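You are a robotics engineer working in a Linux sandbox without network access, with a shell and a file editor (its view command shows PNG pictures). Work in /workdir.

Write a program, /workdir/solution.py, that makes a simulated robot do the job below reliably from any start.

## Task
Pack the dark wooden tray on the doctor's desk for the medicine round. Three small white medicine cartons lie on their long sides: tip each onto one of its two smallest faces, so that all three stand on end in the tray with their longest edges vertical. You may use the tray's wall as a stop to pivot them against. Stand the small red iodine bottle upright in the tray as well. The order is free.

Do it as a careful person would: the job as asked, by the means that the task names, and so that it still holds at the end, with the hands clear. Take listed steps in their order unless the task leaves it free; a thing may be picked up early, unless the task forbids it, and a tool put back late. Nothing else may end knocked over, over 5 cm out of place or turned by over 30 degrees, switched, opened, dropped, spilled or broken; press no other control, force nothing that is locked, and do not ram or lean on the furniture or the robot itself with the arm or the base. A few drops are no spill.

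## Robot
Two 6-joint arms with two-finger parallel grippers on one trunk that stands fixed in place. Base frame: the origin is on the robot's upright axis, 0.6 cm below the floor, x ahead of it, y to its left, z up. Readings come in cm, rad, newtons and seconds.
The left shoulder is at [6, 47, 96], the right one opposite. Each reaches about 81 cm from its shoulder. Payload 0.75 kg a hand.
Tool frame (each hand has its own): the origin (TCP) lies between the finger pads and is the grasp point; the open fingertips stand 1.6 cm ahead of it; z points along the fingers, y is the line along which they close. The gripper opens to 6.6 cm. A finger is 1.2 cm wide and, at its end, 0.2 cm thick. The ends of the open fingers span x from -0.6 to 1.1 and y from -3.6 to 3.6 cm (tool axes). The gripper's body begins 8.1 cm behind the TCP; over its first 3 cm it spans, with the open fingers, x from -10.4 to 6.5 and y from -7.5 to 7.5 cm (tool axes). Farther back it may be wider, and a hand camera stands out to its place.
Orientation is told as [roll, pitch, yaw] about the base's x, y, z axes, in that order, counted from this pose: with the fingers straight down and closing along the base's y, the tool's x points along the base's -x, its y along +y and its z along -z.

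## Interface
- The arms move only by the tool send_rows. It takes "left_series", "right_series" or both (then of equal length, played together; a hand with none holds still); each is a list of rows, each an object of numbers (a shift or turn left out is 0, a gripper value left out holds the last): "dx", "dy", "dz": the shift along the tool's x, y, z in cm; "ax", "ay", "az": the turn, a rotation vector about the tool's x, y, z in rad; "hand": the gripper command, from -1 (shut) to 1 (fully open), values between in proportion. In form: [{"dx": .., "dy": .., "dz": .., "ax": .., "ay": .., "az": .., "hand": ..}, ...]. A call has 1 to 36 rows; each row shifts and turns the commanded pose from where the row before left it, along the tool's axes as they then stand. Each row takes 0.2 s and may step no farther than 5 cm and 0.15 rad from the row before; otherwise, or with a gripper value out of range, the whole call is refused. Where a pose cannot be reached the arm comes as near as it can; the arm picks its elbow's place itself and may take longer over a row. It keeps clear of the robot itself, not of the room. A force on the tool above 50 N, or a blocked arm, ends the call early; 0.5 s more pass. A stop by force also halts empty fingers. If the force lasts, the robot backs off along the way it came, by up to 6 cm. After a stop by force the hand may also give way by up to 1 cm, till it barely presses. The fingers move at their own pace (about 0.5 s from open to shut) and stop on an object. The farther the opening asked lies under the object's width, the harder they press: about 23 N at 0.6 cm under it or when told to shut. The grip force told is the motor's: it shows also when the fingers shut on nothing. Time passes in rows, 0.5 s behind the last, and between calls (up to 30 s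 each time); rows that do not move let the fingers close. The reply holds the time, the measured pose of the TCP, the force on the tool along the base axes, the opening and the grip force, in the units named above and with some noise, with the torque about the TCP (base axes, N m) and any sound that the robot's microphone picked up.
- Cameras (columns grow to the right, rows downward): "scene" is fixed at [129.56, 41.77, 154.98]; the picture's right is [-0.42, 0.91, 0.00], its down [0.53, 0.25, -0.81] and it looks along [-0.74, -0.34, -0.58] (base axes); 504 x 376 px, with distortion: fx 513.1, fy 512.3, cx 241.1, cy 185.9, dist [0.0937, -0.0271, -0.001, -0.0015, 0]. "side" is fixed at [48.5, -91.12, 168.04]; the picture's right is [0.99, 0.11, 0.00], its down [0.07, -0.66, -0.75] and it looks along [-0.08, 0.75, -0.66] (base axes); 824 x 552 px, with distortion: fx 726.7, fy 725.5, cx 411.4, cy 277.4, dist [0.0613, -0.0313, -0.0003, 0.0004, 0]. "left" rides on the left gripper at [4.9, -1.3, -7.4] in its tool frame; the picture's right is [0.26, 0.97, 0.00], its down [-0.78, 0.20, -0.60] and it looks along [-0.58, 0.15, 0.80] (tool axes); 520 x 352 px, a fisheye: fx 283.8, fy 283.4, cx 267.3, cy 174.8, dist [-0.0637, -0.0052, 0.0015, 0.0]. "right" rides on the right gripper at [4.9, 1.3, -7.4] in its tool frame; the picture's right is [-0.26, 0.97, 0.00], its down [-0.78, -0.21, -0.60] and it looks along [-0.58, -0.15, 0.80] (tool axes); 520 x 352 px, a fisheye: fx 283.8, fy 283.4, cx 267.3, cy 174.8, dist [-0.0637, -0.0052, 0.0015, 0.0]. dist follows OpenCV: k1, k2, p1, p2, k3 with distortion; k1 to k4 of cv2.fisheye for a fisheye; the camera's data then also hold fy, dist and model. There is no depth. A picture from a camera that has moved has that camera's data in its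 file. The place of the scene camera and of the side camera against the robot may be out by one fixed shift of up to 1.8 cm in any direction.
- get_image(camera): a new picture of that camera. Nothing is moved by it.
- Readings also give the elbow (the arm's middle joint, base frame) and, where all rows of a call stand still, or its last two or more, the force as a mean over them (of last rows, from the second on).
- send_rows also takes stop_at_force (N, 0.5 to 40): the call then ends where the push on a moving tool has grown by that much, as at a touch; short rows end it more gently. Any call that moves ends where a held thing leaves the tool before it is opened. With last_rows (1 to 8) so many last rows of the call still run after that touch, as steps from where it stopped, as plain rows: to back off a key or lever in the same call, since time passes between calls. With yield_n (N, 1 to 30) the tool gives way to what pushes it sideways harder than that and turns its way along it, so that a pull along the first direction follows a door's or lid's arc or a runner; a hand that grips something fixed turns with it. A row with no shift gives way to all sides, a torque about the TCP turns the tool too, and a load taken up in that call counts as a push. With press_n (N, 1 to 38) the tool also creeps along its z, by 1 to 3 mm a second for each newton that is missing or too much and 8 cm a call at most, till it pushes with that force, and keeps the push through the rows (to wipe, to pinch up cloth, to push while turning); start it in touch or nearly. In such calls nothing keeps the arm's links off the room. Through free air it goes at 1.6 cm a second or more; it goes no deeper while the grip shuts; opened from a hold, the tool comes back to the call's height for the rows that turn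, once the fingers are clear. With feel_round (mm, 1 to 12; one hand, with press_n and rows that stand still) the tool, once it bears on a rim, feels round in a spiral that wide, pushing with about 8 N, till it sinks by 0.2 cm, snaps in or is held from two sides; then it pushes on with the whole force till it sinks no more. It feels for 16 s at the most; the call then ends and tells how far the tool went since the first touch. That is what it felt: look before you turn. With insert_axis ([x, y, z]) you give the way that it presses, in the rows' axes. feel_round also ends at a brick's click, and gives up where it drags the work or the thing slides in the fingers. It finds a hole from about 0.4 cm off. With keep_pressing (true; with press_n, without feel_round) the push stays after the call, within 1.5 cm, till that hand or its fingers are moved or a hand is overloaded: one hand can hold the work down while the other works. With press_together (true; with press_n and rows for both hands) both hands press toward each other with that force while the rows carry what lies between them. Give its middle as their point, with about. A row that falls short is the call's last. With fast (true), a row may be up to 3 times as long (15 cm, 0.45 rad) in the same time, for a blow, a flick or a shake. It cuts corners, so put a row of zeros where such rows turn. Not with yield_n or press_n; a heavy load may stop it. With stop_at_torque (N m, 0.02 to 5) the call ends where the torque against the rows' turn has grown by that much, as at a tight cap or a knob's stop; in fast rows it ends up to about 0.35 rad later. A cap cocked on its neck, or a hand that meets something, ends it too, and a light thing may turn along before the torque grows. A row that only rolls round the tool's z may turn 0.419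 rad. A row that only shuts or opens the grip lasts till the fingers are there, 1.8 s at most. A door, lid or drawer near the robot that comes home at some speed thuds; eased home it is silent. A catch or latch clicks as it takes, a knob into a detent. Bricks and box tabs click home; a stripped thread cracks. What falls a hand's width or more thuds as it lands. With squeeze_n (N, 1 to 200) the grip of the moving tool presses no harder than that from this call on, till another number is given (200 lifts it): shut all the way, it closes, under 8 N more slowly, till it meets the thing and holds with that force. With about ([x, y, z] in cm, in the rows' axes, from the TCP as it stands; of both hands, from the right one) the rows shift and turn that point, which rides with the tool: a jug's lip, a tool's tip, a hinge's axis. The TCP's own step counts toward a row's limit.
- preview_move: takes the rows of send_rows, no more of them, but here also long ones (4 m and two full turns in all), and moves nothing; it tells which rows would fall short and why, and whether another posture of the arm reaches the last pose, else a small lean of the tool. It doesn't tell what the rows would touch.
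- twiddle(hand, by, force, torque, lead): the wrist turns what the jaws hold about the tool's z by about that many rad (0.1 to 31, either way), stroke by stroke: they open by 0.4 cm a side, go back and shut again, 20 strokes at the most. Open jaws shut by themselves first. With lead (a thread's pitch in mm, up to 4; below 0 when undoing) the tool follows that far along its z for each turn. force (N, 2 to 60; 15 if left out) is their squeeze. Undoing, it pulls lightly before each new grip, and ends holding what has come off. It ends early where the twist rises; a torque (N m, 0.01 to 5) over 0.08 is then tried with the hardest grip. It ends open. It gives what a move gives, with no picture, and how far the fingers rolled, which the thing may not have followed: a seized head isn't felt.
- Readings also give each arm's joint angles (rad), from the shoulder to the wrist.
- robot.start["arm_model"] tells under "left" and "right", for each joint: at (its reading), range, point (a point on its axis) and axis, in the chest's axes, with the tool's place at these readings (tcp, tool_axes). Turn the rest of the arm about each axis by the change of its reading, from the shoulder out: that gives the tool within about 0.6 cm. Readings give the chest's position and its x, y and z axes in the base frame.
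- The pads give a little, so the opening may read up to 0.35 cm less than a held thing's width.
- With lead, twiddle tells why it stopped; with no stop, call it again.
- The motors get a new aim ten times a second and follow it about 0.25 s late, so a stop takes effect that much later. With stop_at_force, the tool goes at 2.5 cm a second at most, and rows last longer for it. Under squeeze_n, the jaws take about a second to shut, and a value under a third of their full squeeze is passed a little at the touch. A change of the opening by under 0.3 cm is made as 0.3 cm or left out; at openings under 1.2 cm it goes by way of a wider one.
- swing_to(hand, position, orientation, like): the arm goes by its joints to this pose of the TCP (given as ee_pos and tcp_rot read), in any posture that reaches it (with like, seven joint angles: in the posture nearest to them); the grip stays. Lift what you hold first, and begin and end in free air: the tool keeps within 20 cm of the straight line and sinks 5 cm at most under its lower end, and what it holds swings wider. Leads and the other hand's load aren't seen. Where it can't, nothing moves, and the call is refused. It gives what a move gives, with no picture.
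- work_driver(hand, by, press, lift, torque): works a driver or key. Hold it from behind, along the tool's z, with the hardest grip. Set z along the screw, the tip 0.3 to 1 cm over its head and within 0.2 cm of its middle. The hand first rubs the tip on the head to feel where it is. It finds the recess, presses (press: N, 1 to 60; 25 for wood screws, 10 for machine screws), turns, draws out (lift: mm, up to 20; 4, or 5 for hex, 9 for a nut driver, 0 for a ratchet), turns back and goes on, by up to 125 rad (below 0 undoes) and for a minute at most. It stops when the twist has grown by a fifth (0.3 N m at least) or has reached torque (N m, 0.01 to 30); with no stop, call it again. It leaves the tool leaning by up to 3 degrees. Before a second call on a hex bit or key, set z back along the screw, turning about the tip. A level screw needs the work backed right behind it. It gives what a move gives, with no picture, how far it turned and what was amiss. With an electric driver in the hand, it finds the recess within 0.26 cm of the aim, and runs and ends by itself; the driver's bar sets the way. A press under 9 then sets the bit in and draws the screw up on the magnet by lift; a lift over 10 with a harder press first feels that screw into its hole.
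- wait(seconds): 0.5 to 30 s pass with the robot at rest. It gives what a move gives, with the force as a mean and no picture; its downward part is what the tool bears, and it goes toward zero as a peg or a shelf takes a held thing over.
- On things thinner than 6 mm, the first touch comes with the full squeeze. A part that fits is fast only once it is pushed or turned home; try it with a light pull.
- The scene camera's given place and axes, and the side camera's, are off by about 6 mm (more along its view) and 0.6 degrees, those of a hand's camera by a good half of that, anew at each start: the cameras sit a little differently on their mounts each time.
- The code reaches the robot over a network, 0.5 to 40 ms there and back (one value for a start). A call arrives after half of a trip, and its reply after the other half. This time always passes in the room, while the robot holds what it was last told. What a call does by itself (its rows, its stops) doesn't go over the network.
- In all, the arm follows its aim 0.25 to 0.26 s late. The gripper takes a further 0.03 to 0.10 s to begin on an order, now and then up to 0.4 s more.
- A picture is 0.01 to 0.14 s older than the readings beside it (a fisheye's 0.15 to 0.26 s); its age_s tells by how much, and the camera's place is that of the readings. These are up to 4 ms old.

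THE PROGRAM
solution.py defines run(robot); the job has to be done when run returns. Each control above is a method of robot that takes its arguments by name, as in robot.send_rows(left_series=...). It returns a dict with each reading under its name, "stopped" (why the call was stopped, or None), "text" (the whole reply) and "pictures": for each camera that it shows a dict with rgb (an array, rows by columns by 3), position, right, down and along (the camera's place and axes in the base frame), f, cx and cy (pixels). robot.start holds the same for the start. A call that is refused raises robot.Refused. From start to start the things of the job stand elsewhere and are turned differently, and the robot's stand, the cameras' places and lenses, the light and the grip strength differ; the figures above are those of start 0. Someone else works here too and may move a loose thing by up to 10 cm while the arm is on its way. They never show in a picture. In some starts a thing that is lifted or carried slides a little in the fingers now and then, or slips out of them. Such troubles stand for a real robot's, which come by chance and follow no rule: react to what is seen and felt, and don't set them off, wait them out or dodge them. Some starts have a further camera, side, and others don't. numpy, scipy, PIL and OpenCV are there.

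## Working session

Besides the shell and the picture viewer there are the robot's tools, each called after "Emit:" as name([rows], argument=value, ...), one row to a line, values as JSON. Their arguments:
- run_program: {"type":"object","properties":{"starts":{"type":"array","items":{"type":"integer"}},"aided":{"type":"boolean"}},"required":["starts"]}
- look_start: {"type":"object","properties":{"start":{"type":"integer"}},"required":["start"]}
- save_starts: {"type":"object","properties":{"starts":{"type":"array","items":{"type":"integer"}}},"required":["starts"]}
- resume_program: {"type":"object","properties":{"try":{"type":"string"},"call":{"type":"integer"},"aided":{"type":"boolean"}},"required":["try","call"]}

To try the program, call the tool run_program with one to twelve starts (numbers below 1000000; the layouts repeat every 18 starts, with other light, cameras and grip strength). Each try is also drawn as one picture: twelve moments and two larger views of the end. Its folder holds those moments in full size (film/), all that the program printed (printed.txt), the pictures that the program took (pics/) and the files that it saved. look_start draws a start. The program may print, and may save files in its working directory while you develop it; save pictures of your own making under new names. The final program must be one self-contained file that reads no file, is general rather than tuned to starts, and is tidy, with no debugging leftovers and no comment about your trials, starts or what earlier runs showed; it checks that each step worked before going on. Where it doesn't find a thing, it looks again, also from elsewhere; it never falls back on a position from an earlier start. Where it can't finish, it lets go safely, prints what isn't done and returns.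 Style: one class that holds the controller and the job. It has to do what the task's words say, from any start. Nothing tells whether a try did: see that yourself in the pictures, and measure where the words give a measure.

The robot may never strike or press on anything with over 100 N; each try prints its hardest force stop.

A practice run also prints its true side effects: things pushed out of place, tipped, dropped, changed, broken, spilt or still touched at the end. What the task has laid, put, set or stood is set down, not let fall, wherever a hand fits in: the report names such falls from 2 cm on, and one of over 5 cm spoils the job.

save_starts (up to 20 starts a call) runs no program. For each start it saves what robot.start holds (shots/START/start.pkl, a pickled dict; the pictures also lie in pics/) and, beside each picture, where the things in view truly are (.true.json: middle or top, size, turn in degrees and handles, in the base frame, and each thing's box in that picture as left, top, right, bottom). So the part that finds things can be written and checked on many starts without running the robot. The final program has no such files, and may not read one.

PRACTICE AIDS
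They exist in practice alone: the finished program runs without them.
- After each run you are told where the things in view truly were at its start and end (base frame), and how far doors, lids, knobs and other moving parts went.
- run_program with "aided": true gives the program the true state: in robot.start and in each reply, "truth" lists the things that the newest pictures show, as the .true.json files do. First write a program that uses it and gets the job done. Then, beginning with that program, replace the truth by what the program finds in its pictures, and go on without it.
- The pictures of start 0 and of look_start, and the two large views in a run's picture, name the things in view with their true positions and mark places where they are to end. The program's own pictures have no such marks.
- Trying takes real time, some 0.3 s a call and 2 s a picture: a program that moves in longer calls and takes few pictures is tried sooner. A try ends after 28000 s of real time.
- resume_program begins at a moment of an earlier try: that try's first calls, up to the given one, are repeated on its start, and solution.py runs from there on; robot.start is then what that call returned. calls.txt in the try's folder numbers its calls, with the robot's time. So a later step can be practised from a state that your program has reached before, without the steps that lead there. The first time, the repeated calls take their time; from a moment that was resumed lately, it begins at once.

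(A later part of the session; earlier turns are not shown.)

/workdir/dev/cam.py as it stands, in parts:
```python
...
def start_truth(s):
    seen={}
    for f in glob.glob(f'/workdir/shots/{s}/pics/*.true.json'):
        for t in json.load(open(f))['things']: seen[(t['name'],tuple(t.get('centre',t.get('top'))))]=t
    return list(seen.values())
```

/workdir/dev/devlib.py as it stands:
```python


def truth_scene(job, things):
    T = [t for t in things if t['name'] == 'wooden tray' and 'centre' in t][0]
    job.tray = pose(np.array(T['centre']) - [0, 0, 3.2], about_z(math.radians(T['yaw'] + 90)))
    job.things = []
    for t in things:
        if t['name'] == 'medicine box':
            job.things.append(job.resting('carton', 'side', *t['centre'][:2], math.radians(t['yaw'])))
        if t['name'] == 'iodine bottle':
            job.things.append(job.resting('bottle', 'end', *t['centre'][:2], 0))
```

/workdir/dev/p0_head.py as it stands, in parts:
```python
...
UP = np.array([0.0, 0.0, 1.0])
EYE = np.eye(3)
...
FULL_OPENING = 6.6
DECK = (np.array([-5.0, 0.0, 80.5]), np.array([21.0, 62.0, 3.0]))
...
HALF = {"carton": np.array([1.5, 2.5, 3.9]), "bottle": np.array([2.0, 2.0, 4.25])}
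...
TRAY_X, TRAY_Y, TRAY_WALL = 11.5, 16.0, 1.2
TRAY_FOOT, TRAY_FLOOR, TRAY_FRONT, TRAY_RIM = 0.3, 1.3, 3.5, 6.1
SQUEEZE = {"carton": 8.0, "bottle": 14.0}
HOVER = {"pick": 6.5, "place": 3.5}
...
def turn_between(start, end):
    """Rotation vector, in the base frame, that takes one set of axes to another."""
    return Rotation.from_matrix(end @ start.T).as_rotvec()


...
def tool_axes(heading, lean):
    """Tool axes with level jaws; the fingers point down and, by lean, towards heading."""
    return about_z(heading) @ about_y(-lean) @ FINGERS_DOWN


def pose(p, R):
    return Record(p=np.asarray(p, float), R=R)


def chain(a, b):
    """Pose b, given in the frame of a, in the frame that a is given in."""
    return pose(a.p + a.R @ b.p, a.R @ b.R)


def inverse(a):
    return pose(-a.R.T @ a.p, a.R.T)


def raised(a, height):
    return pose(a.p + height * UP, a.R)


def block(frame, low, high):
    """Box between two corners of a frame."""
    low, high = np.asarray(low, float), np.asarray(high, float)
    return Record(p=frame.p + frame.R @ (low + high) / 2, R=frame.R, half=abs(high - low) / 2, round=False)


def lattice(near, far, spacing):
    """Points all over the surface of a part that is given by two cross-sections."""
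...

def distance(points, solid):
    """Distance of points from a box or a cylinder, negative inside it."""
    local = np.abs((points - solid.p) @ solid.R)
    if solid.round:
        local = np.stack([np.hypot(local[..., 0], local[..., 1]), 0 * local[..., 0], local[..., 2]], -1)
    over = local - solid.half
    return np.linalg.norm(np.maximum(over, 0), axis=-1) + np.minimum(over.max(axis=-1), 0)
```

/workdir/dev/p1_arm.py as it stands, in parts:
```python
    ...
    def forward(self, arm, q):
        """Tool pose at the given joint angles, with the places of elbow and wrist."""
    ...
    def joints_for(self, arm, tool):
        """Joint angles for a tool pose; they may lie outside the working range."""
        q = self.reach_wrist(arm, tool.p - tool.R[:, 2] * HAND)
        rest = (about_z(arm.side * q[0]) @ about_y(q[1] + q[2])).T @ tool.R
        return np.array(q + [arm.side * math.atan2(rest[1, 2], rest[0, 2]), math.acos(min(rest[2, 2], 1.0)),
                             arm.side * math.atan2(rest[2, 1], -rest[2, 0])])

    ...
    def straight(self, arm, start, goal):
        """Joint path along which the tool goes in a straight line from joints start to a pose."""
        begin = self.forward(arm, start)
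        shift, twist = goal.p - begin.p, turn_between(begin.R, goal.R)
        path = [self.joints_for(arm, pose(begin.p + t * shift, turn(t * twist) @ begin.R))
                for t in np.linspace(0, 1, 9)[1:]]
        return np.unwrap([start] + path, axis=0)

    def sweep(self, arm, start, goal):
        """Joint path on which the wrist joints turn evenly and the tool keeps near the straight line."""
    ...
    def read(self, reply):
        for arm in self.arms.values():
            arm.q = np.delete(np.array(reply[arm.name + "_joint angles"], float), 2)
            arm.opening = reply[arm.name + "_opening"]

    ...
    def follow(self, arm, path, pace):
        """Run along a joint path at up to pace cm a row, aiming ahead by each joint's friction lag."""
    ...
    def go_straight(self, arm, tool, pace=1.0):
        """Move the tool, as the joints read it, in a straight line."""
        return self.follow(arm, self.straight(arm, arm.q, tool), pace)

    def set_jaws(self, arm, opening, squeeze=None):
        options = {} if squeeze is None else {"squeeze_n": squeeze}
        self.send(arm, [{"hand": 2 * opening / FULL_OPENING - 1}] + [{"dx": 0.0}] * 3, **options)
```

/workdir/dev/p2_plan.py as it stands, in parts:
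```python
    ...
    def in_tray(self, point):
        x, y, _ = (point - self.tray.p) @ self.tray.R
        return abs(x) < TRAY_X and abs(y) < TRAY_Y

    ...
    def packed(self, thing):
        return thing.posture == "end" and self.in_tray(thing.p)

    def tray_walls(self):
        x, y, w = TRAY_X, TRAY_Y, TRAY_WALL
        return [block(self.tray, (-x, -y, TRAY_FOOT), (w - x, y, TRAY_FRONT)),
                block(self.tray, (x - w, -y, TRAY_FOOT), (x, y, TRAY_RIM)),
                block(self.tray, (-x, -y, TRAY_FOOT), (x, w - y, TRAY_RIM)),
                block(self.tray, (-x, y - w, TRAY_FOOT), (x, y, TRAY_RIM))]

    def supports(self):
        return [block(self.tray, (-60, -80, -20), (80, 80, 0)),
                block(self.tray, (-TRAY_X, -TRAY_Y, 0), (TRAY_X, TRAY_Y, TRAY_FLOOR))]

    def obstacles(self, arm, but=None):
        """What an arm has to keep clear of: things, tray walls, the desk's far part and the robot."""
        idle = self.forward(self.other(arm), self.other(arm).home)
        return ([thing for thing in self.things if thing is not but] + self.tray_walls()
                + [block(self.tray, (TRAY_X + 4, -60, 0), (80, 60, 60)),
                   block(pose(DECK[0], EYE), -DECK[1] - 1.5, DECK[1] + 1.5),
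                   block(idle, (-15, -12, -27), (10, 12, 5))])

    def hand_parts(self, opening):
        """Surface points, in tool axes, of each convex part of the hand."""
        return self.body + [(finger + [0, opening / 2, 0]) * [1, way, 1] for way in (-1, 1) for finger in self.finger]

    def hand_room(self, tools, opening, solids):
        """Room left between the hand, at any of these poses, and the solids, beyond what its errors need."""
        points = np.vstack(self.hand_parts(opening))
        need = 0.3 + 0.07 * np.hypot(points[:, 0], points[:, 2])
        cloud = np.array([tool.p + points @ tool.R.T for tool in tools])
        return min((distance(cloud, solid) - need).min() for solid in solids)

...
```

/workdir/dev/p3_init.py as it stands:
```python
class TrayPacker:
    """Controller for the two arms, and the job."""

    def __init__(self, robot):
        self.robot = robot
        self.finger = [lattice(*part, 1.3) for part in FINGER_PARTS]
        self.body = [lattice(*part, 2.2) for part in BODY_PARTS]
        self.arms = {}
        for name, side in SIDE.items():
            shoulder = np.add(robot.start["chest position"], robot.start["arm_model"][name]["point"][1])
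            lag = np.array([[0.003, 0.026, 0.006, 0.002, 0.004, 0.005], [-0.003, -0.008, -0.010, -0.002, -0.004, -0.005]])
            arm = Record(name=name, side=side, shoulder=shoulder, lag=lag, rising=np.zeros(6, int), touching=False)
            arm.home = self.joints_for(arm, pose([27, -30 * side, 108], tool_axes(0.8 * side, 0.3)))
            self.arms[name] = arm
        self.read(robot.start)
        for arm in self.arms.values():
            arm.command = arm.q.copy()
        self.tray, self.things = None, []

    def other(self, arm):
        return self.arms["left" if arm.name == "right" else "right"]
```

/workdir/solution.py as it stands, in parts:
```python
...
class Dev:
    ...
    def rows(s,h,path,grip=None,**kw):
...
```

```bash
cd /workdir/dev; python3 - <<'E'
s=open('p2_plan.py').read()
a=s.index('    def hand_room('); 
s=s[:a]+'''    def hand_cloud(self, tools, opening):
        """Points on the hand at these poses, with the room that each needs for the hand's errors."""
        points = np.vstack(self.hand_parts(opening))
        need = 0.3 + 0.07 * np.hypot(points[:, 0], points[:, 2])
        return Record(points=np.array([tool.p + points @ tool.R.T for tool in tools], np.float32), need=need, rooms={})

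    @staticmethod
    def load_cloud(kind, places):
        """Points on a thing at these poses."""
        x, y, z = HALF[kind] * ([0.9, 0.9, 1] if kind == "bottle" else 1)
        points = lattice((-x, x, -y, y, -z), (-x, x, -y, y, z), 1.8)
        return Record(points=np.array([place.p + points @ place.R.T for place in places]), need=0.0, rooms={})

    @staticmethod
    def room(cloud, solids):
        """For each pose of a cloud, the room that is left between it and the solids."""
        for solid in solids:
            if id(solid) not in cloud.rooms:
                cloud.rooms[id(solid)] = solid, (distance(cloud.points, solid) - cloud.need).min(axis=1)
        return np.min([cloud.rooms[id(solid)][1] for solid in solids] + [np.full(len(cloud.points), 99.0)], axis=0)

    # ------------------------------------------------------------------ planning

    @staticmethod
    def merit(room, enough):
        """Zero for enough room, falling ever faster below that, and minus infinity for none."""
        return np.where(room > 0, -np.maximum(1 - room / enough, 0) ** 2, -np.inf)

    def column_room(self, arm, tool):
        """Joint room on the way straight down to a tool pose; negative where that can't be done."""
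        low, high = self.joints_for(arm, tool), self.joints_for(arm, raised(tool, HOVER["pick"] + 1))
        return min(self.joint_room(low), self.joint_room(high)) if abs(high - low).max() < 1.2 else -1.0

    @staticmethod
    def grip_shapes(thing, arm, tipping):
        """Ways to put the jaws round a thing: (heading, lean, width, offset of the TCP from its middle)."""
        if thing.posture == "end" and thing.round:
            outward = math.atan2(*(thing.p - arm.shoulder)[1::-1])
            return [(outward + swing, lean, 4.0, 0.5 * UP)
                    for swing in np.radians([0, -25, 25, -50, 50, -80, 80]) for lean in np.radians([22, 35, 50])]
        if thing.posture == "end":
            return [(math.atan2(*(way * thing.R[1::-1, 1])), lean, 3.0, 2.0 * UP)
                    for way in (-1, 1) for lean in np.radians([-22, 0, 22, 35, 50])]
        axis = thing.R[:, 2]
        width = 4.0 if thing.round else 2 * abs(np.cross(UP, axis) @ thing.R) @ thing.half
        along, above = (0.3, 0.3) if thing.round else (2.0, max(abs(thing.R[2]) @ thing.half - 1.2, 0.5))
        if tipping:
            return [(math.atan2(end[1], end[0]), lean, width, along * end + above * UP)
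                    for end in ([axis] if thing.round else [axis, -axis]) for lean in np.radians([-35, -28, -20])]
        return [(math.atan2(end[1], end[0]), lean, width, above * UP)
                for end in (axis, -axis) for lean in np.radians([-22, 0, 22, 35])]

    def grips(self, thing, tipping=True):
        """The ways in which a hand can take a thing, were there no other loose things."""
        found = []
        for arm in self.arms.values():
            fixtures = self.fixtures(arm)
            for heading, lean, width, offset in self.grip_shapes(thing, arm, tipping):
                tool = pose(thing.p + offset, tool_axes(heading, lean))
                joint_room = self.column_room(arm, tool)
                if joint_room <= 0 or self.room(self.hand_cloud([tool], width), self.supports())[0] < -0.4:
                    continue
                for opening in {min(width + gap, FULL_OPENING) for gap in (1.8, 2.6, 3.6)}:
                    cloud = self.hand_cloud([raised(tool, height) for height in (0, 3, HOVER["pick"])], opening)
                    room = min(self.room(cloud, fixtures).min(), (opening - width) / 2 - 0.3)
                    if room > 0:
                        found.append(Record(
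                            arm=arm, thing=thing, tool=tool, lean=lean, width=width, opening=opening, cloud=cloud,
                            room=room, merit=self.merit(joint_room, 0.2), held=chain(inverse(tool), thing),
                            end_lean=lean + (math.pi / 2 if tipping and thing.posture != "end" else 0)))
        return found

    def grip_merit(self, grip, others):
        return grip.merit + 3 * self.merit(min(grip.room, self.room(grip.cloud, others).min()), 1.4)

    def set_down(self, grip, lean, x, y, heading):
        """Poses of the tool and of what it holds when that is lowered onto a spot."""
        axes = tool_axes(heading, lean)
        thing = Record(**{**vars(grip.thing), "R": axes @ grip.held.R})
        thing.posture = self.posture_of(thing)
        spot = np.array([x, y, self.tray.p[2]])
        thing.p = spot + (TRAY_FLOOR * self.in_tray(spot) + self.depth(thing)) * UP
        return pose(thing.p - axes @ grip.held.p, axes), thing

    @staticmethod
    def posture_of(thing):
        vertical = int(np.argmax(abs(thing.R[2])))
        return "end" if vertical == 2 else "side" if vertical == 1 or thing.round else "flat"

    @staticmethod
    def depth(thing):
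        """How far the lowest point of a thing lies under its middle."""
        if thing.round:
            return abs(thing.R[2, 2]) * thing.half[2] + math.hypot(*thing.R[2, :2]) * thing.half[0]
        return abs(thing.R[2]) @ thing.half

    def places(self, grip, lean):
        """The ways to set down in the tray what a grip holds, were there no other loose things."""
        arm, found = grip.arm, []
        for across, along in itertools.product((5.5, 2.0, -1.5, -5.0), np.linspace(-10.5, 10.5, 7)):
            x, y, _ = self.tray.p + self.tray.R @ [across, along, 0]
            outward = math.atan2(y - arm.shoulder[1], x - arm.shoulder[0])
            for swing in np.radians([0, -15, 15, -30, 30, -45, 45, -60, 60]):
                tool, thing = self.set_down(grip, lean, x, y, outward + swing)
                joint_room = self.column_room(arm, tool)
                if joint_room > 0:
                    found.append(Record(tool=tool, thing=thing, lean=lean, spot=(x, y, outward + swing),
                                        merit=self.merit(joint_room, 0.25) - 0.1 * abs(swing) + 0.02 * across))
        if not found:
            return None
        return Record(options=found, solids=self.fixtures(arm), supports=self.supports(),
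                      hand=self.hand_cloud([place.tool for place in found], min(grip.width + 3.0, FULL_OPENING)),
                      load=self.load_cloud(grip.thing.kind, [place.thing for place in found]))

    def best_places(self, places, others, count):
        """The best few of these places, each at another spot, among the given loose things: (merit, place)."""
        if places is None:
            return []
        merits = (np.array([place.merit for place in places.options])
                  + 3 * self.merit(self.room(places.hand, places.solids + places.supports + others), 2.0)
                  + 2 * self.merit(self.room(places.load, places.solids) - 1.0, 1.5)
                  + 2 * self.merit(self.room(places.load, others) - 1.0, 3.5))
        best = {}
        for index in np.argsort(-merits):
            if np.isfinite(merits[index]) and len(best) < count:
                best.setdefault(places.options[index].spot[:2], (merits[index], places.options[index]))
        return list(best.values())

    def route(self, arm, start, goal, opening, grip=None):
        """The lowest clear joint path from joints start up, across and down to a tool pose, or None."""
        begin = self.forward(arm, start)
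        solids = self.fixtures(arm) + self.supports() + self.all_but(grip and grip.thing)
        for rise in (0, 2, 4, 6, 9, 12, 16, 20):
            level = min(begin.p[2], goal.p[2]) + rise
            up = self.straight(arm, start, raised(begin, max(level - begin.p[2], 0)))
            down = self.straight(arm, self.joints_for(arm, goal), raised(goal, max(level - goal.p[2], 0)))[::-1]
            across = self.sweep(arm, up[-1], down[0])
            path = np.vstack([up, across[1:], down[1:]])
            if min(self.joint_room(q) for q in path) < min(self.joint_room(start), 0) - 0.1:
                continue
            tools = [self.forward(arm, q) for q in across]
            rooms = self.room(self.hand_cloud(tools, opening), solids)
            if grip:
                loads = self.load_cloud(grip.thing.kind, [chain(tool, grip.held) for tool in tools])
                rooms = np.minimum(rooms, self.room(loads, solids) - 0.5)
            if rooms.min() >= 1.5:
                return path
        return None

    def can_carry(self, grip, place):
        start = self.joints_for(grip.arm, raised(grip.tool, HOVER["pick"]))
        return self.route(grip.arm, start, raised(place.tool, HOVER["place"]), grip.width, grip) is not None

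    def plan(self):
        """Beam search over orders, grips and places: the first (grip, place) of the best way on, or None."""
        todo = [thing for thing in self.things if not self.packed(thing)]
        grips = {id(thing): self.grips(thing) for thing in todo}
        places, ways = {}, []
        beam = [Record(merit=0.0, todo=todo, done=[thing for thing in self.things if self.packed(thing)], first=None)]
        while beam:
            grown = []
            for way in beam:
                for thing in way.todo:
                    rest = [other for other in way.todo if other is not thing]
                    best = {}
                    for grip in grips[id(thing)]:
                        key = thing.kind, thing.posture, grip.arm.name, grip.lean
                        merit = self.grip_merit(grip, rest + way.done)
                        if merit > best.get(key, (-np.inf,))[0]:
                            best[key] = merit, grip
                    for key, (merit, grip) in best.items():
                        if key not in places:
                            places[key] = self.places(grip, grip.end_lean)
                        grown += [Record(merit=way.merit + merit + more, todo=rest, done=way.done + [place.thing],
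                                         first=way.first or (grip, place))
                                  for more, place in self.best_places(places[key], rest + way.done, 8)]
            beam = self.spread(grown)
            ways = beam + ways
        return next((way for way in ways if self.can_carry(*way.first)), None)

    @staticmethod
    def spread(ways):
        """The best ways, but few of those that have the same things left, and one for each set of spots."""
        kept = {}
        for way in sorted(ways, key=lambda way: -way.merit):
            group = kept.setdefault(tuple(id(thing) for thing in way.todo), {})
            if len(group) < 10:
                group.setdefault(frozenset(tuple(thing.p[:2].round()) for thing in way.done), way)
        return sorted((way for group in kept.values() for way in group.values()), key=lambda way: -way.merit)

'''
s=s.replace('''    def obstacles(self, arm, but=None):
        """What an arm has to keep clear of: things, tray walls, the desk's far part and the robot."""''','''    def all_but(self, thing):
        return [other for other in self.things if other is not thing]

    def fixtures(self, arm):
        """What an arm always has to keep clear of: the tray's walls, the desk's far part and the robot."""''')
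s=s.replace('''        return ([thing for thing in self.things if thing is not but] + self.tray_walls()
                + [block(self.tray, (TRAY_X + 4, -60, 0), (80, 60, 60)),
                   block(pose(DECK[0], EYE), -DECK[1] - 1.5, DECK[1] + 1.5),
                   block(idle, (-15, -12, -27), (10, 12, 5))])''','''        return self.tray_walls() + [block(self.tray, (TRAY_X + 4, -60, 0), (80, 60, 60)),
                                    block(pose(DECK[0], EYE), -DECK[1] - 1.5, DECK[1] + 1.5),
                                    block(idle, (-15, -12, -27), (10, 12, 5))]''')
open('p2_plan.py','w').write(s)
s=open('p0_head.py').read()
a=s.index('def distance(')
s=s[:a]+'''def distance(points, solid):
    """Distance of points from a box or a cylinder, negative inside it."""
    x, y, z = np.abs(solid.R.T @ (points.reshape(-1, 3) - solid.p).T)
    if solid.round:
        x, y = np.hypot(x, y), 0 * y
    x, y, z = x - solid.half[0], y - solid.half[1], z - solid.half[2]
    outside = np.sqrt(np.maximum(x, 0) ** 2 + np.maximum(y, 0) ** 2 + np.maximum(z, 0) ** 2)
    return (outside + np.minimum(np.maximum(np.maximum(x, y), z), 0)).reshape(points.shape[:-1])


'''
open('p0_head.py','w').write(s)
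E
cat > t5.py <<'E'
import pickle,time,sys
from cam import start_truth
exec(''.join(open(f).read() for f in ['p0_head.py','p3_init.py','p1_arm.py','p2_plan.py','devlib.py']))
np.set_printoptions(precision=2,suppress=True,linewidth=200)
for s in map(int,sys.argv[1:]):
    job=TrayPacker(Record(start=pickle.load(open(f'../shots/{s}/start.pkl','rb'))))
    truth_scene(job,start_truth(s)); t0=time.time(); out=[]
    while True:
        w=job.plan()
        if not w: break
        g,pl=w.first
        job.things=job.all_but(g.thing)+[pl.thing]
        l=(pl.thing.p-job.tray.p)@job.tray.R
        out.append(f"{g.thing.kind[0]}{g.arm.name[0].upper()} l{np.degrees(g.lean):.0f} o{g.opening:.1f} ({l[0]:.0f},{l[1]:.0f}) h{np.degrees(pl.spot[2]):.0f} m{w.merit:.1f}/{len(w.todo)}")
    print(s,len(out),f'{time.time()-t0:.0f}s',' | '.join(out))
E
export OMP_NUM_THREADS=1 OPENBLAS_NUM_THREADS=1; (python3 t5.py 0 1 2 3 4 5 6 7 8 > a.txt &  python3 t5.py 9 10 11 12 13 14 15 16 17 > b.txt; wait); cat a.txt b.txt
```

```text
0 4 3s cL l-20 o6.6 (2,-4) h-56 m-3.4/0 | bL l35 o6.6 (2,7) h-5 m-1.8/0 | cL l-28 o6.6 (-5,3) h-11 m-1.3/0 | cR l-20 o6.6 (-5,-7) h-4 m-0.5/0
1 4 3s cL l-28 o6.6 (6,4) h-7 m-1.8/0 | cR l-35 o6.6 (2,-7) h-5 m-1.7/0 | cR l-20 o6.6 (-5,-0) h18 m-1.4/0 | bL l22 o6.6 (-5,7) h-56 m-0.7/0
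2 4 3s cL l-20 o5.6 (2,-4) h-56 m-2.4/0 | cL l-35 o6.6 (6,7) h-2 m-1.2/0 | bL l22 o6.6 (-5,3) h-40 m-0.8/0 | cR l-35 o6.6 (-5,-7) h-1 m-0.4/0
3 4 4s cR l-35 o6.6 (6,-7) h-5 m-2.8/0 | bL l22 o6.6 (5,7) h-23 m-2.8/0 | cR l-20 o6.6 (-5,-4) h4 m-2.6/0 | cL l-35 o4.8 (-5,7) h0 m-2.4/0
4 3 2s cL l-28 o6.6 (6,7) h6 m-1.1/1 | cL l-20 o5.6 (-5,7) h14 m-1.0/1 | bR l50 o6.6 (-5,-4) h18 m-0.4/1
5 4 2s cL l-20 o6.6 (6,4) h-10 m-4.8/0 | cR l-28 o6.6 (6,-7) h-6 m-3.1/0 | bL l22 o6.6 (-5,7) h-44 m-2.9/0 | cR l-20 o4.8 (-5,-4) h3 m-2.5/0
6 3 1s bL l35 o6.6 (-1,7) h-9 m-1.6/1 | cR l-28 o5.6 (5,-4) h5 m-1.0/1 | cL l-35 o6.6 (-5,-0) h-16 m-0.2/1
7 4 3s cR l-20 o6.6 (6,-4) h13 m-1.7/0 | bL l22 o6.6 (5,7) h-4 m-0.8/0 | cR l-35 o6.6 (-5,3) h83 m-0.7/0 | cR l-20 o5.6 (-5,-7) h1 m-0.5/0
8 4 3s bR l35 o6.6 (5,-7) h-1 m-1.0/0 | cR l-35 o6.6 (2,-0) h5 m-0.8/0 | cR l-28 o6.6 (-5,-7) h-10 m-0.6/0 | cR l-20 o6.6 (-5,7) h14 m-0.4/0
9 4 4s cR l-28 o6.6 (5,-3) h11 m-0.9/0 | cR l-20 o6.6 (-5,-7) h-0 m-0.7/0 | bL l22 o6.6 (6,7) h-24 m-0.5/0 | cR l-35 o6.6 (-5,7) h24 m-0.2/0
10 4 2s cR l-20 o5.6 (2,4) h58 m-2.3/0 | cR l-35 o6.6 (2,-7) h-8 m-1.6/0 | cL l-35 o6.6 (-5,-4) h-18 m-1.3/0 | bL l22 o6.6 (-5,7) h-26 m-0.4/0
11 4 4s cR l-20 o6.6 (5,0) h9 m-1.1/0 | cR l-35 o6.6 (-2,-7) h-7 m-0.8/0 | bL l22 o6.6 (-2,7) h-45 m-0.7/0 | cR l-28 o6.6 (-5,0) h-14 m-0.4/0
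12 4 4s cR l-20 o6.6 (5,-3) h-5 m-1.9/0 | cL l-28 o6.6 (5,7) h5 m-1.5/0 | bL l22 o6.6 (-5,7) h-47 m-1.3/0 | cR l-20 o6.6 (-5,-4) h2 m-0.9/0
13 4 2s cR l-20 o6.6 (2,3) h57 m-2.4/0 | cR l-35 o6.6 (5,-7) h4 m-1.7/0 | cL l-28 o6.6 (-5,-4) h-17 m-0.9/0 | bL l22 o6.6 (-5,7) h-25 m-0.5/0
14 4 4s cR l-28 o6.6 (5,-7) h-10 m-1.1/0 | cR l-35 o6.6 (2,3) h13 m-1.1/0 | cR l-20 o6.6 (-5,-3) h-1 m-1.0/0 | bL l22 o6.6 (-5,7) h-46 m-0.6/0
15 4 2s cR l-20 o5.6 (6,-3) h6 m-6.2/0 | bL l50 o6.6 (2,4) h-27 m-5.2/0 | cR l-20 o6.6 (-5,7) h18 m-4.3/0 | cR l-20 o6.6 (-5,-7) h-6 m-2.4/0
16 4 3s cL l-20 o6.6 (2,-3) h-60 m-1.2/0 | bL l22 o6.6 (5,7) h-7 m-0.9/0 | cR l-20 o6.6 (-5,-7) h0 m-0.6/0 | cL l-20 o6.6 (-5,3) h-1 m-0.2/0
17 4 2s cR l-28 o6.6 (6,-3) h8 m-2.0/0 | bL l35 o6.6 (2,7) h-7 m-1.3/0 | cR l-28 o6.6 (-5,3) h18 m-0.9/0 | cR l-20 o6.6 (-5,-7) h-3 m-0.4/0
```

```bash
cd /workdir/dev; cat > t6.py <<'E'
import pickle,time,sys
from cam import start_truth
exec(''.join(open(f).read() for f in ['p0_head.py','p3_init.py','p1_arm.py','p2_plan.py','devlib.py']))
np.set_printoptions(precision=2,suppress=True,linewidth=200)
for s in map(int,sys.argv[1:]):
    job=TrayPacker(Record(start=pickle.load(open(f'../shots/{s}/start.pkl','rb'))))
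    truth_scene(job,start_truth(s))
    for t in job.things:
        if t.kind=='bottle': continue
        G=job.grips(t); print(s,t.p,len(G),[ (g.arm.name[0],round(np.degrees(g.lean)),round(float(job.grip_merit(g,job.all_but(t))),1)) for g in G][:9])
        if len(G)<4:
          for arm in job.arms.values():
            for h,l,w,o in job.grip_shapes(t,arm,True):
                tool=pose(t.p+o,tool_axes(h,l)); c=job.hand_cloud([tool],4.8)
                print('   ',arm.name,np.degrees([h,l]).round(),job.joints_for(arm,tool),round(job.column_room(arm,tool),2),np.array([job.room(c,[f])[0] for f in job.fixtures(arm)]))
E
python3 t6.py 4 6
```

```text
4 [ 33.2 -14.1  76.4] 0 []
    left [ 14. -35.] [0.96 1.3  0.4  0.57 1.67 1.2 ] -0.15 [ 0.49  7.88 -0.92 18.28 12.93 14.79 10.92]
    left [ 14. -28.] [0.99 1.28 0.4  0.46 1.63 1.22] -0.13 [ 0.79  8.81 -0.65 18.71 13.53 14.54  8.82]
    left [ 14. -20.] [1.03 1.27 0.4  0.33 1.58 1.26] -0.12 [ 1.14 10.42 -0.53 19.14 14.42 13.27  6.9 ]
    left [-166.  -35.] [ 1.35  1.3   0.4  -0.61  1.48 -1.47] -0.15 [ 4.97 26.77  4.97 24.72 31.97 -4.02  4.1 ]
    left [-166.  -28.] [ 1.32  1.28  0.4  -0.49  1.47 -1.52] -0.13 [ 5.07 26.86  5.07 24.19 31.58 -3.38  3.74]
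    left [-166.  -20.] [ 1.28  1.27  0.4  -0.35  1.47 -1.58] -0.12 [ 5.21 25.97  5.21 23.57 30.15 -1.25  3.73]
    right [ 14. -35.] [0.73 0.95 1.13 0.27 1.62 0.42] 0.2 [ 0.49  7.88 -0.92 18.28 12.93 14.79 23.33]
    right [ 14. -28.] [0.75 0.86 1.26 0.23 1.46 0.43] 0.29 [ 0.79  8.81 -0.65 18.71 13.53 14.54 22.08]
    right [ 14. -20.] [0.77 0.77 1.39 0.18 1.28 0.45] 0.38 [ 1.14 10.42 -0.53 19.14 14.42 13.27 21.08]
    right [-166.  -35.] [ 1.13  0.45  2.19 -1.41  0.46 -0.97] 0.18 [ 4.97 26.77  4.97 24.72 31.97 -4.02 25.32]
    right [-166.  -28.] [ 1.08  0.44  2.14 -1.03  0.42 -1.38] 0.14 [ 5.07 26.86  5.07 24.19 31.58 -3.38 23.74]
    right [-166.  -20.] [ 1.03  0.44  2.07 -0.59  0.45 -1.85] 0.17 [ 5.21 25.97  5.21 23.57 30.15 -1.25 22.26]
4 [29.1 -4.8 76.4] 12 [('l', -35, -1.0), ('l', -35, -0.2), ('l', -35, -0.1), ('l', -28, -1.0), ('l', -28, -0.2), ('l', -28, -0.0), ('l', -20, -1.0), ('l', -20, -0.2), ('l', -20, -0.0)]
4 [32.2  9.1 76.4] 9 [('l', -35, -2.4), ('l', -35, -2.5), ('l', -35, -2.5), ('l', -28, -1.0), ('l', -28, -1.0), ('l', -28, -1.1), ('l', -20, -1.0), ('l', -20, -0.5), ('l', -20, -0.9)]
6 [ 42.3 -12.6  76.7] 0 []
    left [ 79. -35.] [0.87 1.3  0.4  0.53 1.09 2.09] -0.15 [-0.36 16.42  2.76  7.14 21.04 17.4  16.18]
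    left [ 79. -28.] [0.9  1.28 0.4  0.4  1.16 2.17] -0.13 [-0.17 16.66  2.85  8.11 21.13 17.23 13.85]
    left [ 79. -20.] [0.93 1.26 0.4  0.27 1.25 2.25] -0.11 [-0.03 16.9   2.83  9.78 21.25 17.03 11.32]
    left [-101.  -35.] [ 1.14  1.29  0.4  -0.37  1.94 -0.67] -0.14 [ 0.19 18.37 -0.39 26.5  22.7  14.29  6.03]
    left [-101.  -28.] [ 1.12  1.28  0.4  -0.3   1.86 -0.67] -0.13 [ 0.24 18.32 -0.33 26.6  22.57 14.48  5.66]
    left [-101.  -20.] [ 1.1   1.26  0.4  -0.22  1.75 -0.67] -0.11 [ 0.35 18.26 -0.32 25.6  22.41 14.78  5.64]
    right [ 79. -35.] [ 0.89  1.3   0.4  -0.3   1.98 -0.54] -0.15 [-0.36 16.42  2.76  7.14 21.04 17.4  16.51]
    right [ 79. -28.] [ 0.87  1.2   0.55 -0.24  1.81 -0.52] -0.05 [-0.17 16.66  2.85  8.11 21.13 17.23 16.28]
    right [ 79. -20.] [ 0.85  1.04  0.85 -0.17  1.56 -0.5 ] 0.11 [-0.03 16.9   2.83  9.78 21.25 17.03 16.4 ]
    right [-101.  -35.] [0.56 0.57 1.9  1.13 0.48 1.34] 0.2 [ 0.19 18.37 -0.39 26.5  22.7  14.29 31.14]
    right [-101.  -28.] [0.6  0.57 1.84 0.77 0.49 1.71] 0.21 [ 0.24 18.32 -0.33 26.6  22.57 14.48 30.32]
    right [-101.  -20.] [0.64 0.59 1.76 0.43 0.58 2.06] 0.3 [ 0.35 18.26 -0.32 25.6  22.41 14.78 28.68]
6 [42.9  0.9 76.7] 10 [('l', -20, -3.0), ('r', -35, -1.9), ('r', -35, -1.5), ('r', -35, -1.9), ('r', -28, -1.0), ('r', -28, -0.3), ('r', -28, -1.1), ('r', -20, -1.4), ('r', -20, -0.8)]
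6 [41.7 11.4 76.7] 21 [('l', -35, -1.0), ('l', -35, -0.2), ('l', -35, -0.3), ('l', -28, -1.0), ('l', -28, -0.2), ('l', -28, -0.3), ('l', -20, -1.0), ('l', -20, -0.2), ('l', -20, -0.3)]
```

```bash
cd /workdir/dev; python3 - <<'E'
s=open('p2_plan.py').read()
s=s.replace('''        along, above = (0.3, 0.3) if thing.round else (2.0, max(abs(thing.R[2]) @ thing.half - 1.2, 0.5))
        if tipping:
            return [(math.atan2(end[1], end[0]), lean, width, along * end + above * UP)
                    for end in ([axis] if thing.round else [axis, -axis]) for lean in np.radians([-35, -28, -20])]
        return [(math.atan2(end[1], end[0]), lean, width, above * UP)
                for end in (axis, -axis) for lean in np.radians([-22, 0, 22, 35])]
''','''        above = 0.3 if thing.round else max(abs(thing.R[2]) @ thing.half - 1.2, 0.5)
        if not tipping:
            ends, alongs, leans = (axis, -axis), (0.0,) if thing.round else (0.0, 2.0), (-22, 0, 22, 35)
        elif thing.round:
            ends, alongs, leans = (axis,), (0.5,), (-40, -30)
        else:
            ends, alongs, leans = (axis, -axis), (1.9, 0.6), (-36, -28, -20)
        return [(math.atan2(end[1], end[0]), math.radians(lean), width, along * end + above * UP)
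                for end in ends for along in alongs for lean in leans]
''')
s=s.replace("key = thing.kind, thing.posture, grip.arm.name, grip.lean","key = thing.posture, grip.arm.name, grip.lean, round(np.linalg.norm(grip.held.p), 1)")
open('p2_plan.py','w').write(s)
E
cat > aided1.py <<'E'

import pickle
np.set_printoptions(precision=2,suppress=True,linewidth=200)
class Aided(TrayPacker):
    log=[]
    def snap(s,tag,cams,arm=None):
        for c in cams:
            r=s.robot.get_image(camera=c)
            s.log.append(dict(tag=tag,cam=c,pic=r['pictures'][c],truth=r.get('truth'),arm=arm and arm.name,q={n:a.q.copy() for n,a in s.arms.items()},opening={n:a.opening for n,a in s.arms.items()},
                 rising={n:a.rising.copy() for n,a in s.arms.items()}))
            if cams[-1]==c and arm:
                t=s.forward(arm,arm.q).p
                near=[x for x in r['truth']['things'] if 'centre' in x and x['name'][:3] in('med','iod')] if isinstance(r['truth'],dict) else [x for x in r['truth'] if 'centre' in x and x['name'][:3] in('med','iod')]
                if near:
                    x=min(near,key=lambda x:np.linalg.norm(x['centre']-t)); print('     ',tag,x['centre'],x['size'],x['yaw'],x['tilt'],x['foot_top_z'])
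    def send(s,arm,rows,**o):
        for first in range(0,len(rows),36):
            s.reply=reply=s.robot.send_rows(**{arm.name+'_series':rows[first:first+36]},**o); s.read(reply)
            if reply['stopped']: print('STOP',reply['stopped'],reply['text']); arm.command=arm.q.copy(); return False
        return True
    def err(s,arm,tool,tag):
        t=s.forward(arm,arm.q); print('  ',tag,'err',t.p-tool.p,np.degrees(turn_between(tool.R,t.R)).round(1),'F',s.reply[arm.name+'_ft_force'],arm.opening,s.reply[arm.name+'_gripper_force'])
    def go(s,arm,tool,tag,pace=1.0):
        s.go_straight(arm,tool,pace); s.err(arm,tool,tag)
    def home(s,arm):
        s.follow(arm,s.route(arm,arm.q,s.forward(arm,arm.home),arm.opening),3.0)
    def run(s):
        tr=s.robot.start['truth']; truth_scene(s,tr['things'] if isinstance(tr,dict) else tr)
        for a in s.arms.values(): s.follow(a,s.sweep(a,a.q,a.home),3.0)
        s.snap('survey',list(s.robot.start['pictures']))
        while True:
            w=s.plan()
            if not w: break
            g,pl=w.first; arm=g.arm; other=s.other(arm)
            print(g.thing.kind,arm.name,g.thing.p,np.degrees([g.lean,pl.lean,pl.spot[2]]),pl.thing.p)
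            s.set_jaws(arm,g.opening)
            hover=raised(g.tool,HOVER['pick'])
            s.follow(arm,s.route(arm,arm.q,hover,g.opening),3.0); s.err(arm,hover,'hover'); s.snap('hover',[arm.name],arm)
            s.go(arm,raised(g.tool,2.5),'near'); s.snap('near',[arm.name],arm)
            s.go(arm,g.tool,'grip',0.6); s.snap('at',[arm.name],arm)
            s.set_jaws(arm,0,SQUEEZE[g.thing.kind]); s.err(arm,g.tool,'shut'); s.snap('shut',[arm.name],arm)
            s.go(arm,hover,'lift'); s.snap('lifted',[arm.name],arm)
            hover=raised(pl.tool,HOVER['place'])
            s.follow(arm,s.route(arm,arm.q,hover,g.width,g),2.0); s.err(arm,hover,'over'); s.snap('over',list(s.robot.start['pictures']),arm)
            s.go(arm,raised(pl.tool,1.2),'low',0.6); s.snap('low',[arm.name,other.name],arm)
            arm.touching=True
            for h in (0.4,-0.2,-0.8):
                s.go(arm,raised(pl.tool,h),f'down{h}',0.4); s.snap('down',[arm.name],arm)
            s.set_jaws(arm,pl.opening if hasattr(pl,'opening') else min(g.width+3,6.6)); s.err(arm,pl.tool,'open'); s.snap('open',[arm.name],arm)
            arm.touching=False
            s.go(arm,raised(pl.tool,7),'up'); s.snap('up',[arm.name],arm)
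            s.things=s.all_but(g.thing)+[pl.thing]
            s.home(arm); s.snap('survey',list(s.robot.start['pictures']))
def run(robot):
    j=Aided(robot)
    try: j.run()
    finally: pickle.dump(j.log,open('log.pkl','wb'))
E
cat p0_head.py p3_init.py p1_arm.py p2_plan.py devlib.py aided1.py > ../solution.py; python3 t5.py 4 6; python3 -c "
import pickle
log=pickle.load(open('../runs/004_start1/log.pkl','rb')); print(type(log[0][1]['truth']), len(log[0][1]['truth']), [t['name'] for t in log[0][1]['truth']])"
```

```text
4 3 5s cL l-28 o6.6 (6,7) h6 m-5.0/0 | cL l-20 o5.6 (-5,7) h14 m-4.8/0 | bR l50 o6.6 (-5,-4) h18 m-0.4/1
6 4 3s bL l35 o6.6 (-1,7) h-9 m-6.8/0 | cR l-28 o5.6 (5,-4) h5 m-6.2/0 | cL l-36 o6.6 (-5,-0) h-16 m-5.3/0 | cR l-20 o4.8 (-5,-7) h-6 m-5.1/0
<class 'list'> 7 ['medicine box', 'wooden tray', 'medicine box', 'medicine box', 'iodine bottle', 'wooden tray', 'mouse mat']
```

Emit:
run_program(starts=[9], aided=true)

```text
start 9: the program ran to its end; ended at 166 s after 143 calls; force stops 0; side effects: none; picture: runs/007_start9/film.png
truly, at the start (base frame, cm): medicine box middle [33.9, -17.7, 76.3], turned -66.0 degrees; wooden tray middle [50.7, -0.2, 77.0], turned -87.0 degrees; medicine box middle [30.1, -8.5, 76.3], turned -130.0 degrees; medicine box middle [30.4, 2.9, 76.3], turned 114.0 degrees; iodine bottle middle [25.3, 19.5, 78.0], turned -137.0 degrees; wooden tray top [50.7, -0.2, 75.1], turned -87.0 degrees; mouse mat middle [51.9, 0.5, 73.9], turned -157.0 degrees; keyboard nine key middle [65.4, 10.6, 75.6], slid to -0.0 (shut 0.0, open 0.2); keyboard six key middle [65.4, 12.7, 75.5], slid to -0.0 (shut 0.0, open 0.2); keyboard three key middle [65.4, 14.8, 75.4], slid to -0.0 (shut 0.0, open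 0.2); desk upper drawer middle [41.3, 8.3, 59.1], slid to 0.0 (shut 0.0, open 33.0); keyboard eight key middle [67.5, 10.7, 75.6], slid to -0.0 (shut 0.0, open 0.2); keyboard five key middle [67.5, 12.8, 75.5], slid to -0.0 (shut 0.0, open 0.2); keyboard two key middle [67.5, 14.9, 75.4], slid to -0.0 (shut 0.0, open 0.2); keyboard seven key middle [69.6, 10.7, 75.6], slid to -0.0 (shut 0.0, open 0.2); keyboard four key middle [69.6, 12.8, 75.5], slid to -0.0 (shut 0.0, open 0.2)
truly, at the end (base frame, cm): medicine box middle [44.9, 6.9, 79.0], turned -31.0 degrees; wooden tray middle [50.7, -0.2, 77.0], turned -87.0 degrees; medicine box middle [45.2, -6.9, 79.0], turned -31.0 degrees; medicine box middle [55.5, -2.9, 79.0], turned -31.0 degrees; iodine bottle middle [56.2, 6.8, 79.3], turned -31.0 degrees; wooden tray top [50.7, -0.2, 75.1], turned -87.0 degrees
truly, parts that move: keyboard nine key slides from 0 (shut) to 2 (open) mm: -0 at the start, -0 to -0 on the way, -0 at the end; keyboard six key slides from 0 (shut) to 2 (open) mm: -0 at the start, -0 to -0 on the way, -0 at the end; keyboard three key slides from 0 (shut) to 2 (open) mm: -0 at the start, -0 to -0 on the way, -0 at the end; desk upper drawer slides from 0 (shut) to 330 (open) mm: 0 at the start, 0 to 0 on the way, 0 at the end; keyboard eight key slides from 0 (shut) to 2 (open) mm: -0 at the start, -0 to -0 on the way, -0 at the end; keyboard five key slides from 0 (shut) to 2 (open) mm: -0 at the start, -0 to -0 on the way, -0 at the end; keyboard two key slides from 0 (shut) to 2 (open) mm: -0 at the start, -0 to -0 on the way, -0 at the end; keyboard seven key slides from 0 (shut) to 2 (open) mm: -0 at the start, -0 to -0 on the way, -0 at the end
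2 -0.2] F [3.9, -3.5, 4.1] 3.83 14.1
      down [56.1, 7.1, 80.1] [4.0, 4.0, 8.5] -29.0 4 [75.7, 84.5]
   down-0.2 err [ 0.13 -0.1   0.25] [-0.3 -0.3 -0.2] F [-16.7, 14.1, 2.9] 3.83 14.0
      down [56.2, 7.1, 79.6] [4.0, 4.0, 8.5] -29.0 4 [75.2, 84.0]
   down-0.8 err [ 0.21 -0.24  0.7 ] [-0.6 -0.9 -0.5] F [-0.7, 0.6, 6.1] 3.83 14.3
      down [56.4, 6.9, 79.4] [4.0, 4.0, 8.5] -30.0 3 [75.0, 83.8]
   open err [ 0.05 -0.11 -0.58] [-0.3 -0.5 -0.5] F [4.6, -2.9, 3.5] 6.59 0.1
      open [56.2, 6.8, 79.3] [4.0, 4.0, 8.5] -31.0 0 [75.1, 83.6]
   up err [-0.22  0.02 -1.28] [ 0.7  1.3 -0.1] F [-1.0, 1.1, -7.9] 6.59 0.0
      up [56.2, 6.8, 79.3] [4.0, 4.0, 8.5] -31.0 0 [75.1, 83.6]
carton right [ 33.9 -17.7  76.3] [-36.    54.    23.69] [45.34  6.53 79.  ]
   hover err [ 0.15 -0.46 -0.2 ] [-0.6  0.1 -0.1] F [-8.6, -16.0, 2.6] 6.59 0.0
      hover [33.9, -17.7, 76.3] [7.8, 3.0, 5.0] -66.0 0 [73.8, 78.8]
   near err [0.   0.36 0.22] [ 0.4 -0.6 -0.3] F [0.1, 1.2, 5.4] 6.59 0.1
      near [33.9, -17.7, 76.3] [7.8, 3.0, 5.0] -66.0 0 [73.8, 78.8]
   grip err [-0.05  0.19  0.02] [ 0.3 -0.1  0.1] F [1.3, 4.5, 4.7] 6.59 0.1
      at [33.9, -17.7, 76.3] [7.8, 3.0, 5.0] -66.0 0 [73.8, 78.8]
   shut err [-0.14  0.05 -0.15] [0.2 0.  0.1] F [-1.0, -0.5, 4.9] 2.89 7.4
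      shut [33.9, -17.6, 76.3] [7.8, 3.0, 5.0] -64.0 0 [73.8, 78.8]
   lift err [-0.   -0.1  -0.54] [-1.3  0.5 -0.1] F [-1.3, -1.1, -9.3] 2.89 7.2
      lifted [34.1, -17.8, 82.5] [7.8, 3.0, 5.0] -64.0 1 [79.9, 85.1]
   over err [-0.18 -0.14 -0.41] [-0.7  0.3  0.1] F [0.9, 1.7, 4.4] 2.89 7.2
      over [44.6, 6.5, 81.9] [7.8, 3.0, 5.0] -62.0 90 [77.9, 85.8]
   low err [-0.07 -0.09 -0.36] [-0.3  0.3  0.1] F [-8.8, -16.8, 6.6] 2.89 7.1
      low [44.6, 6.6, 79.6] [7.8, 3.0, 5.0] -58.0 90 [75.7, 83.6]
   down0.4 err [ 0.03 -0.02 -0.04] [-0.1  0.1 -0.1] F [-8.4, -16.3, 7.3] 2.89 7.2
      down [44.7, 6.7, 79.1] [7.8, 3.0, 5.0] -50.0 90 [75.2, 83.1]
   down-0.2 err [0.09 0.04 0.38] [ 0.1 -0.3  0. ] F [-6.3, -9.8, 8.3] 2.89 7.0
      down [44.8, 6.8, 79.0] [7.8, 3.0, 5.0] -55.0 90 [75.1, 83.0]
   down-0.8 err [0.21 0.18 0.92] [ 0.5 -0.6 -0. ] F [-9.8, -14.3, 11.1] 2.92 7.1
      down [44.9, 6.9, 79.0] [7.8, 3.0, 5.0] -64.0 90 [75.1, 82.9]
   open err [ 0.15  0.11 -0.47] [ 0.6 -0.3 -0.2] F [-3.5, -5.1, 5.9] 6.02 0.0
      open [44.9, 6.9, 79.0] [7.8, 3.0, 5.0] -31.0 90 [75.1, 82.9]
   up err [-0.06 -0.1  -0.67] [-0.4  0.6 -0.2] F [0.4, -1.8, -9.8] 6.02 0.1
      up [44.9, 6.9, 79.0] [7.8, 3.0, 5.0] -31.0 90 [75.1, 82.9]
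```

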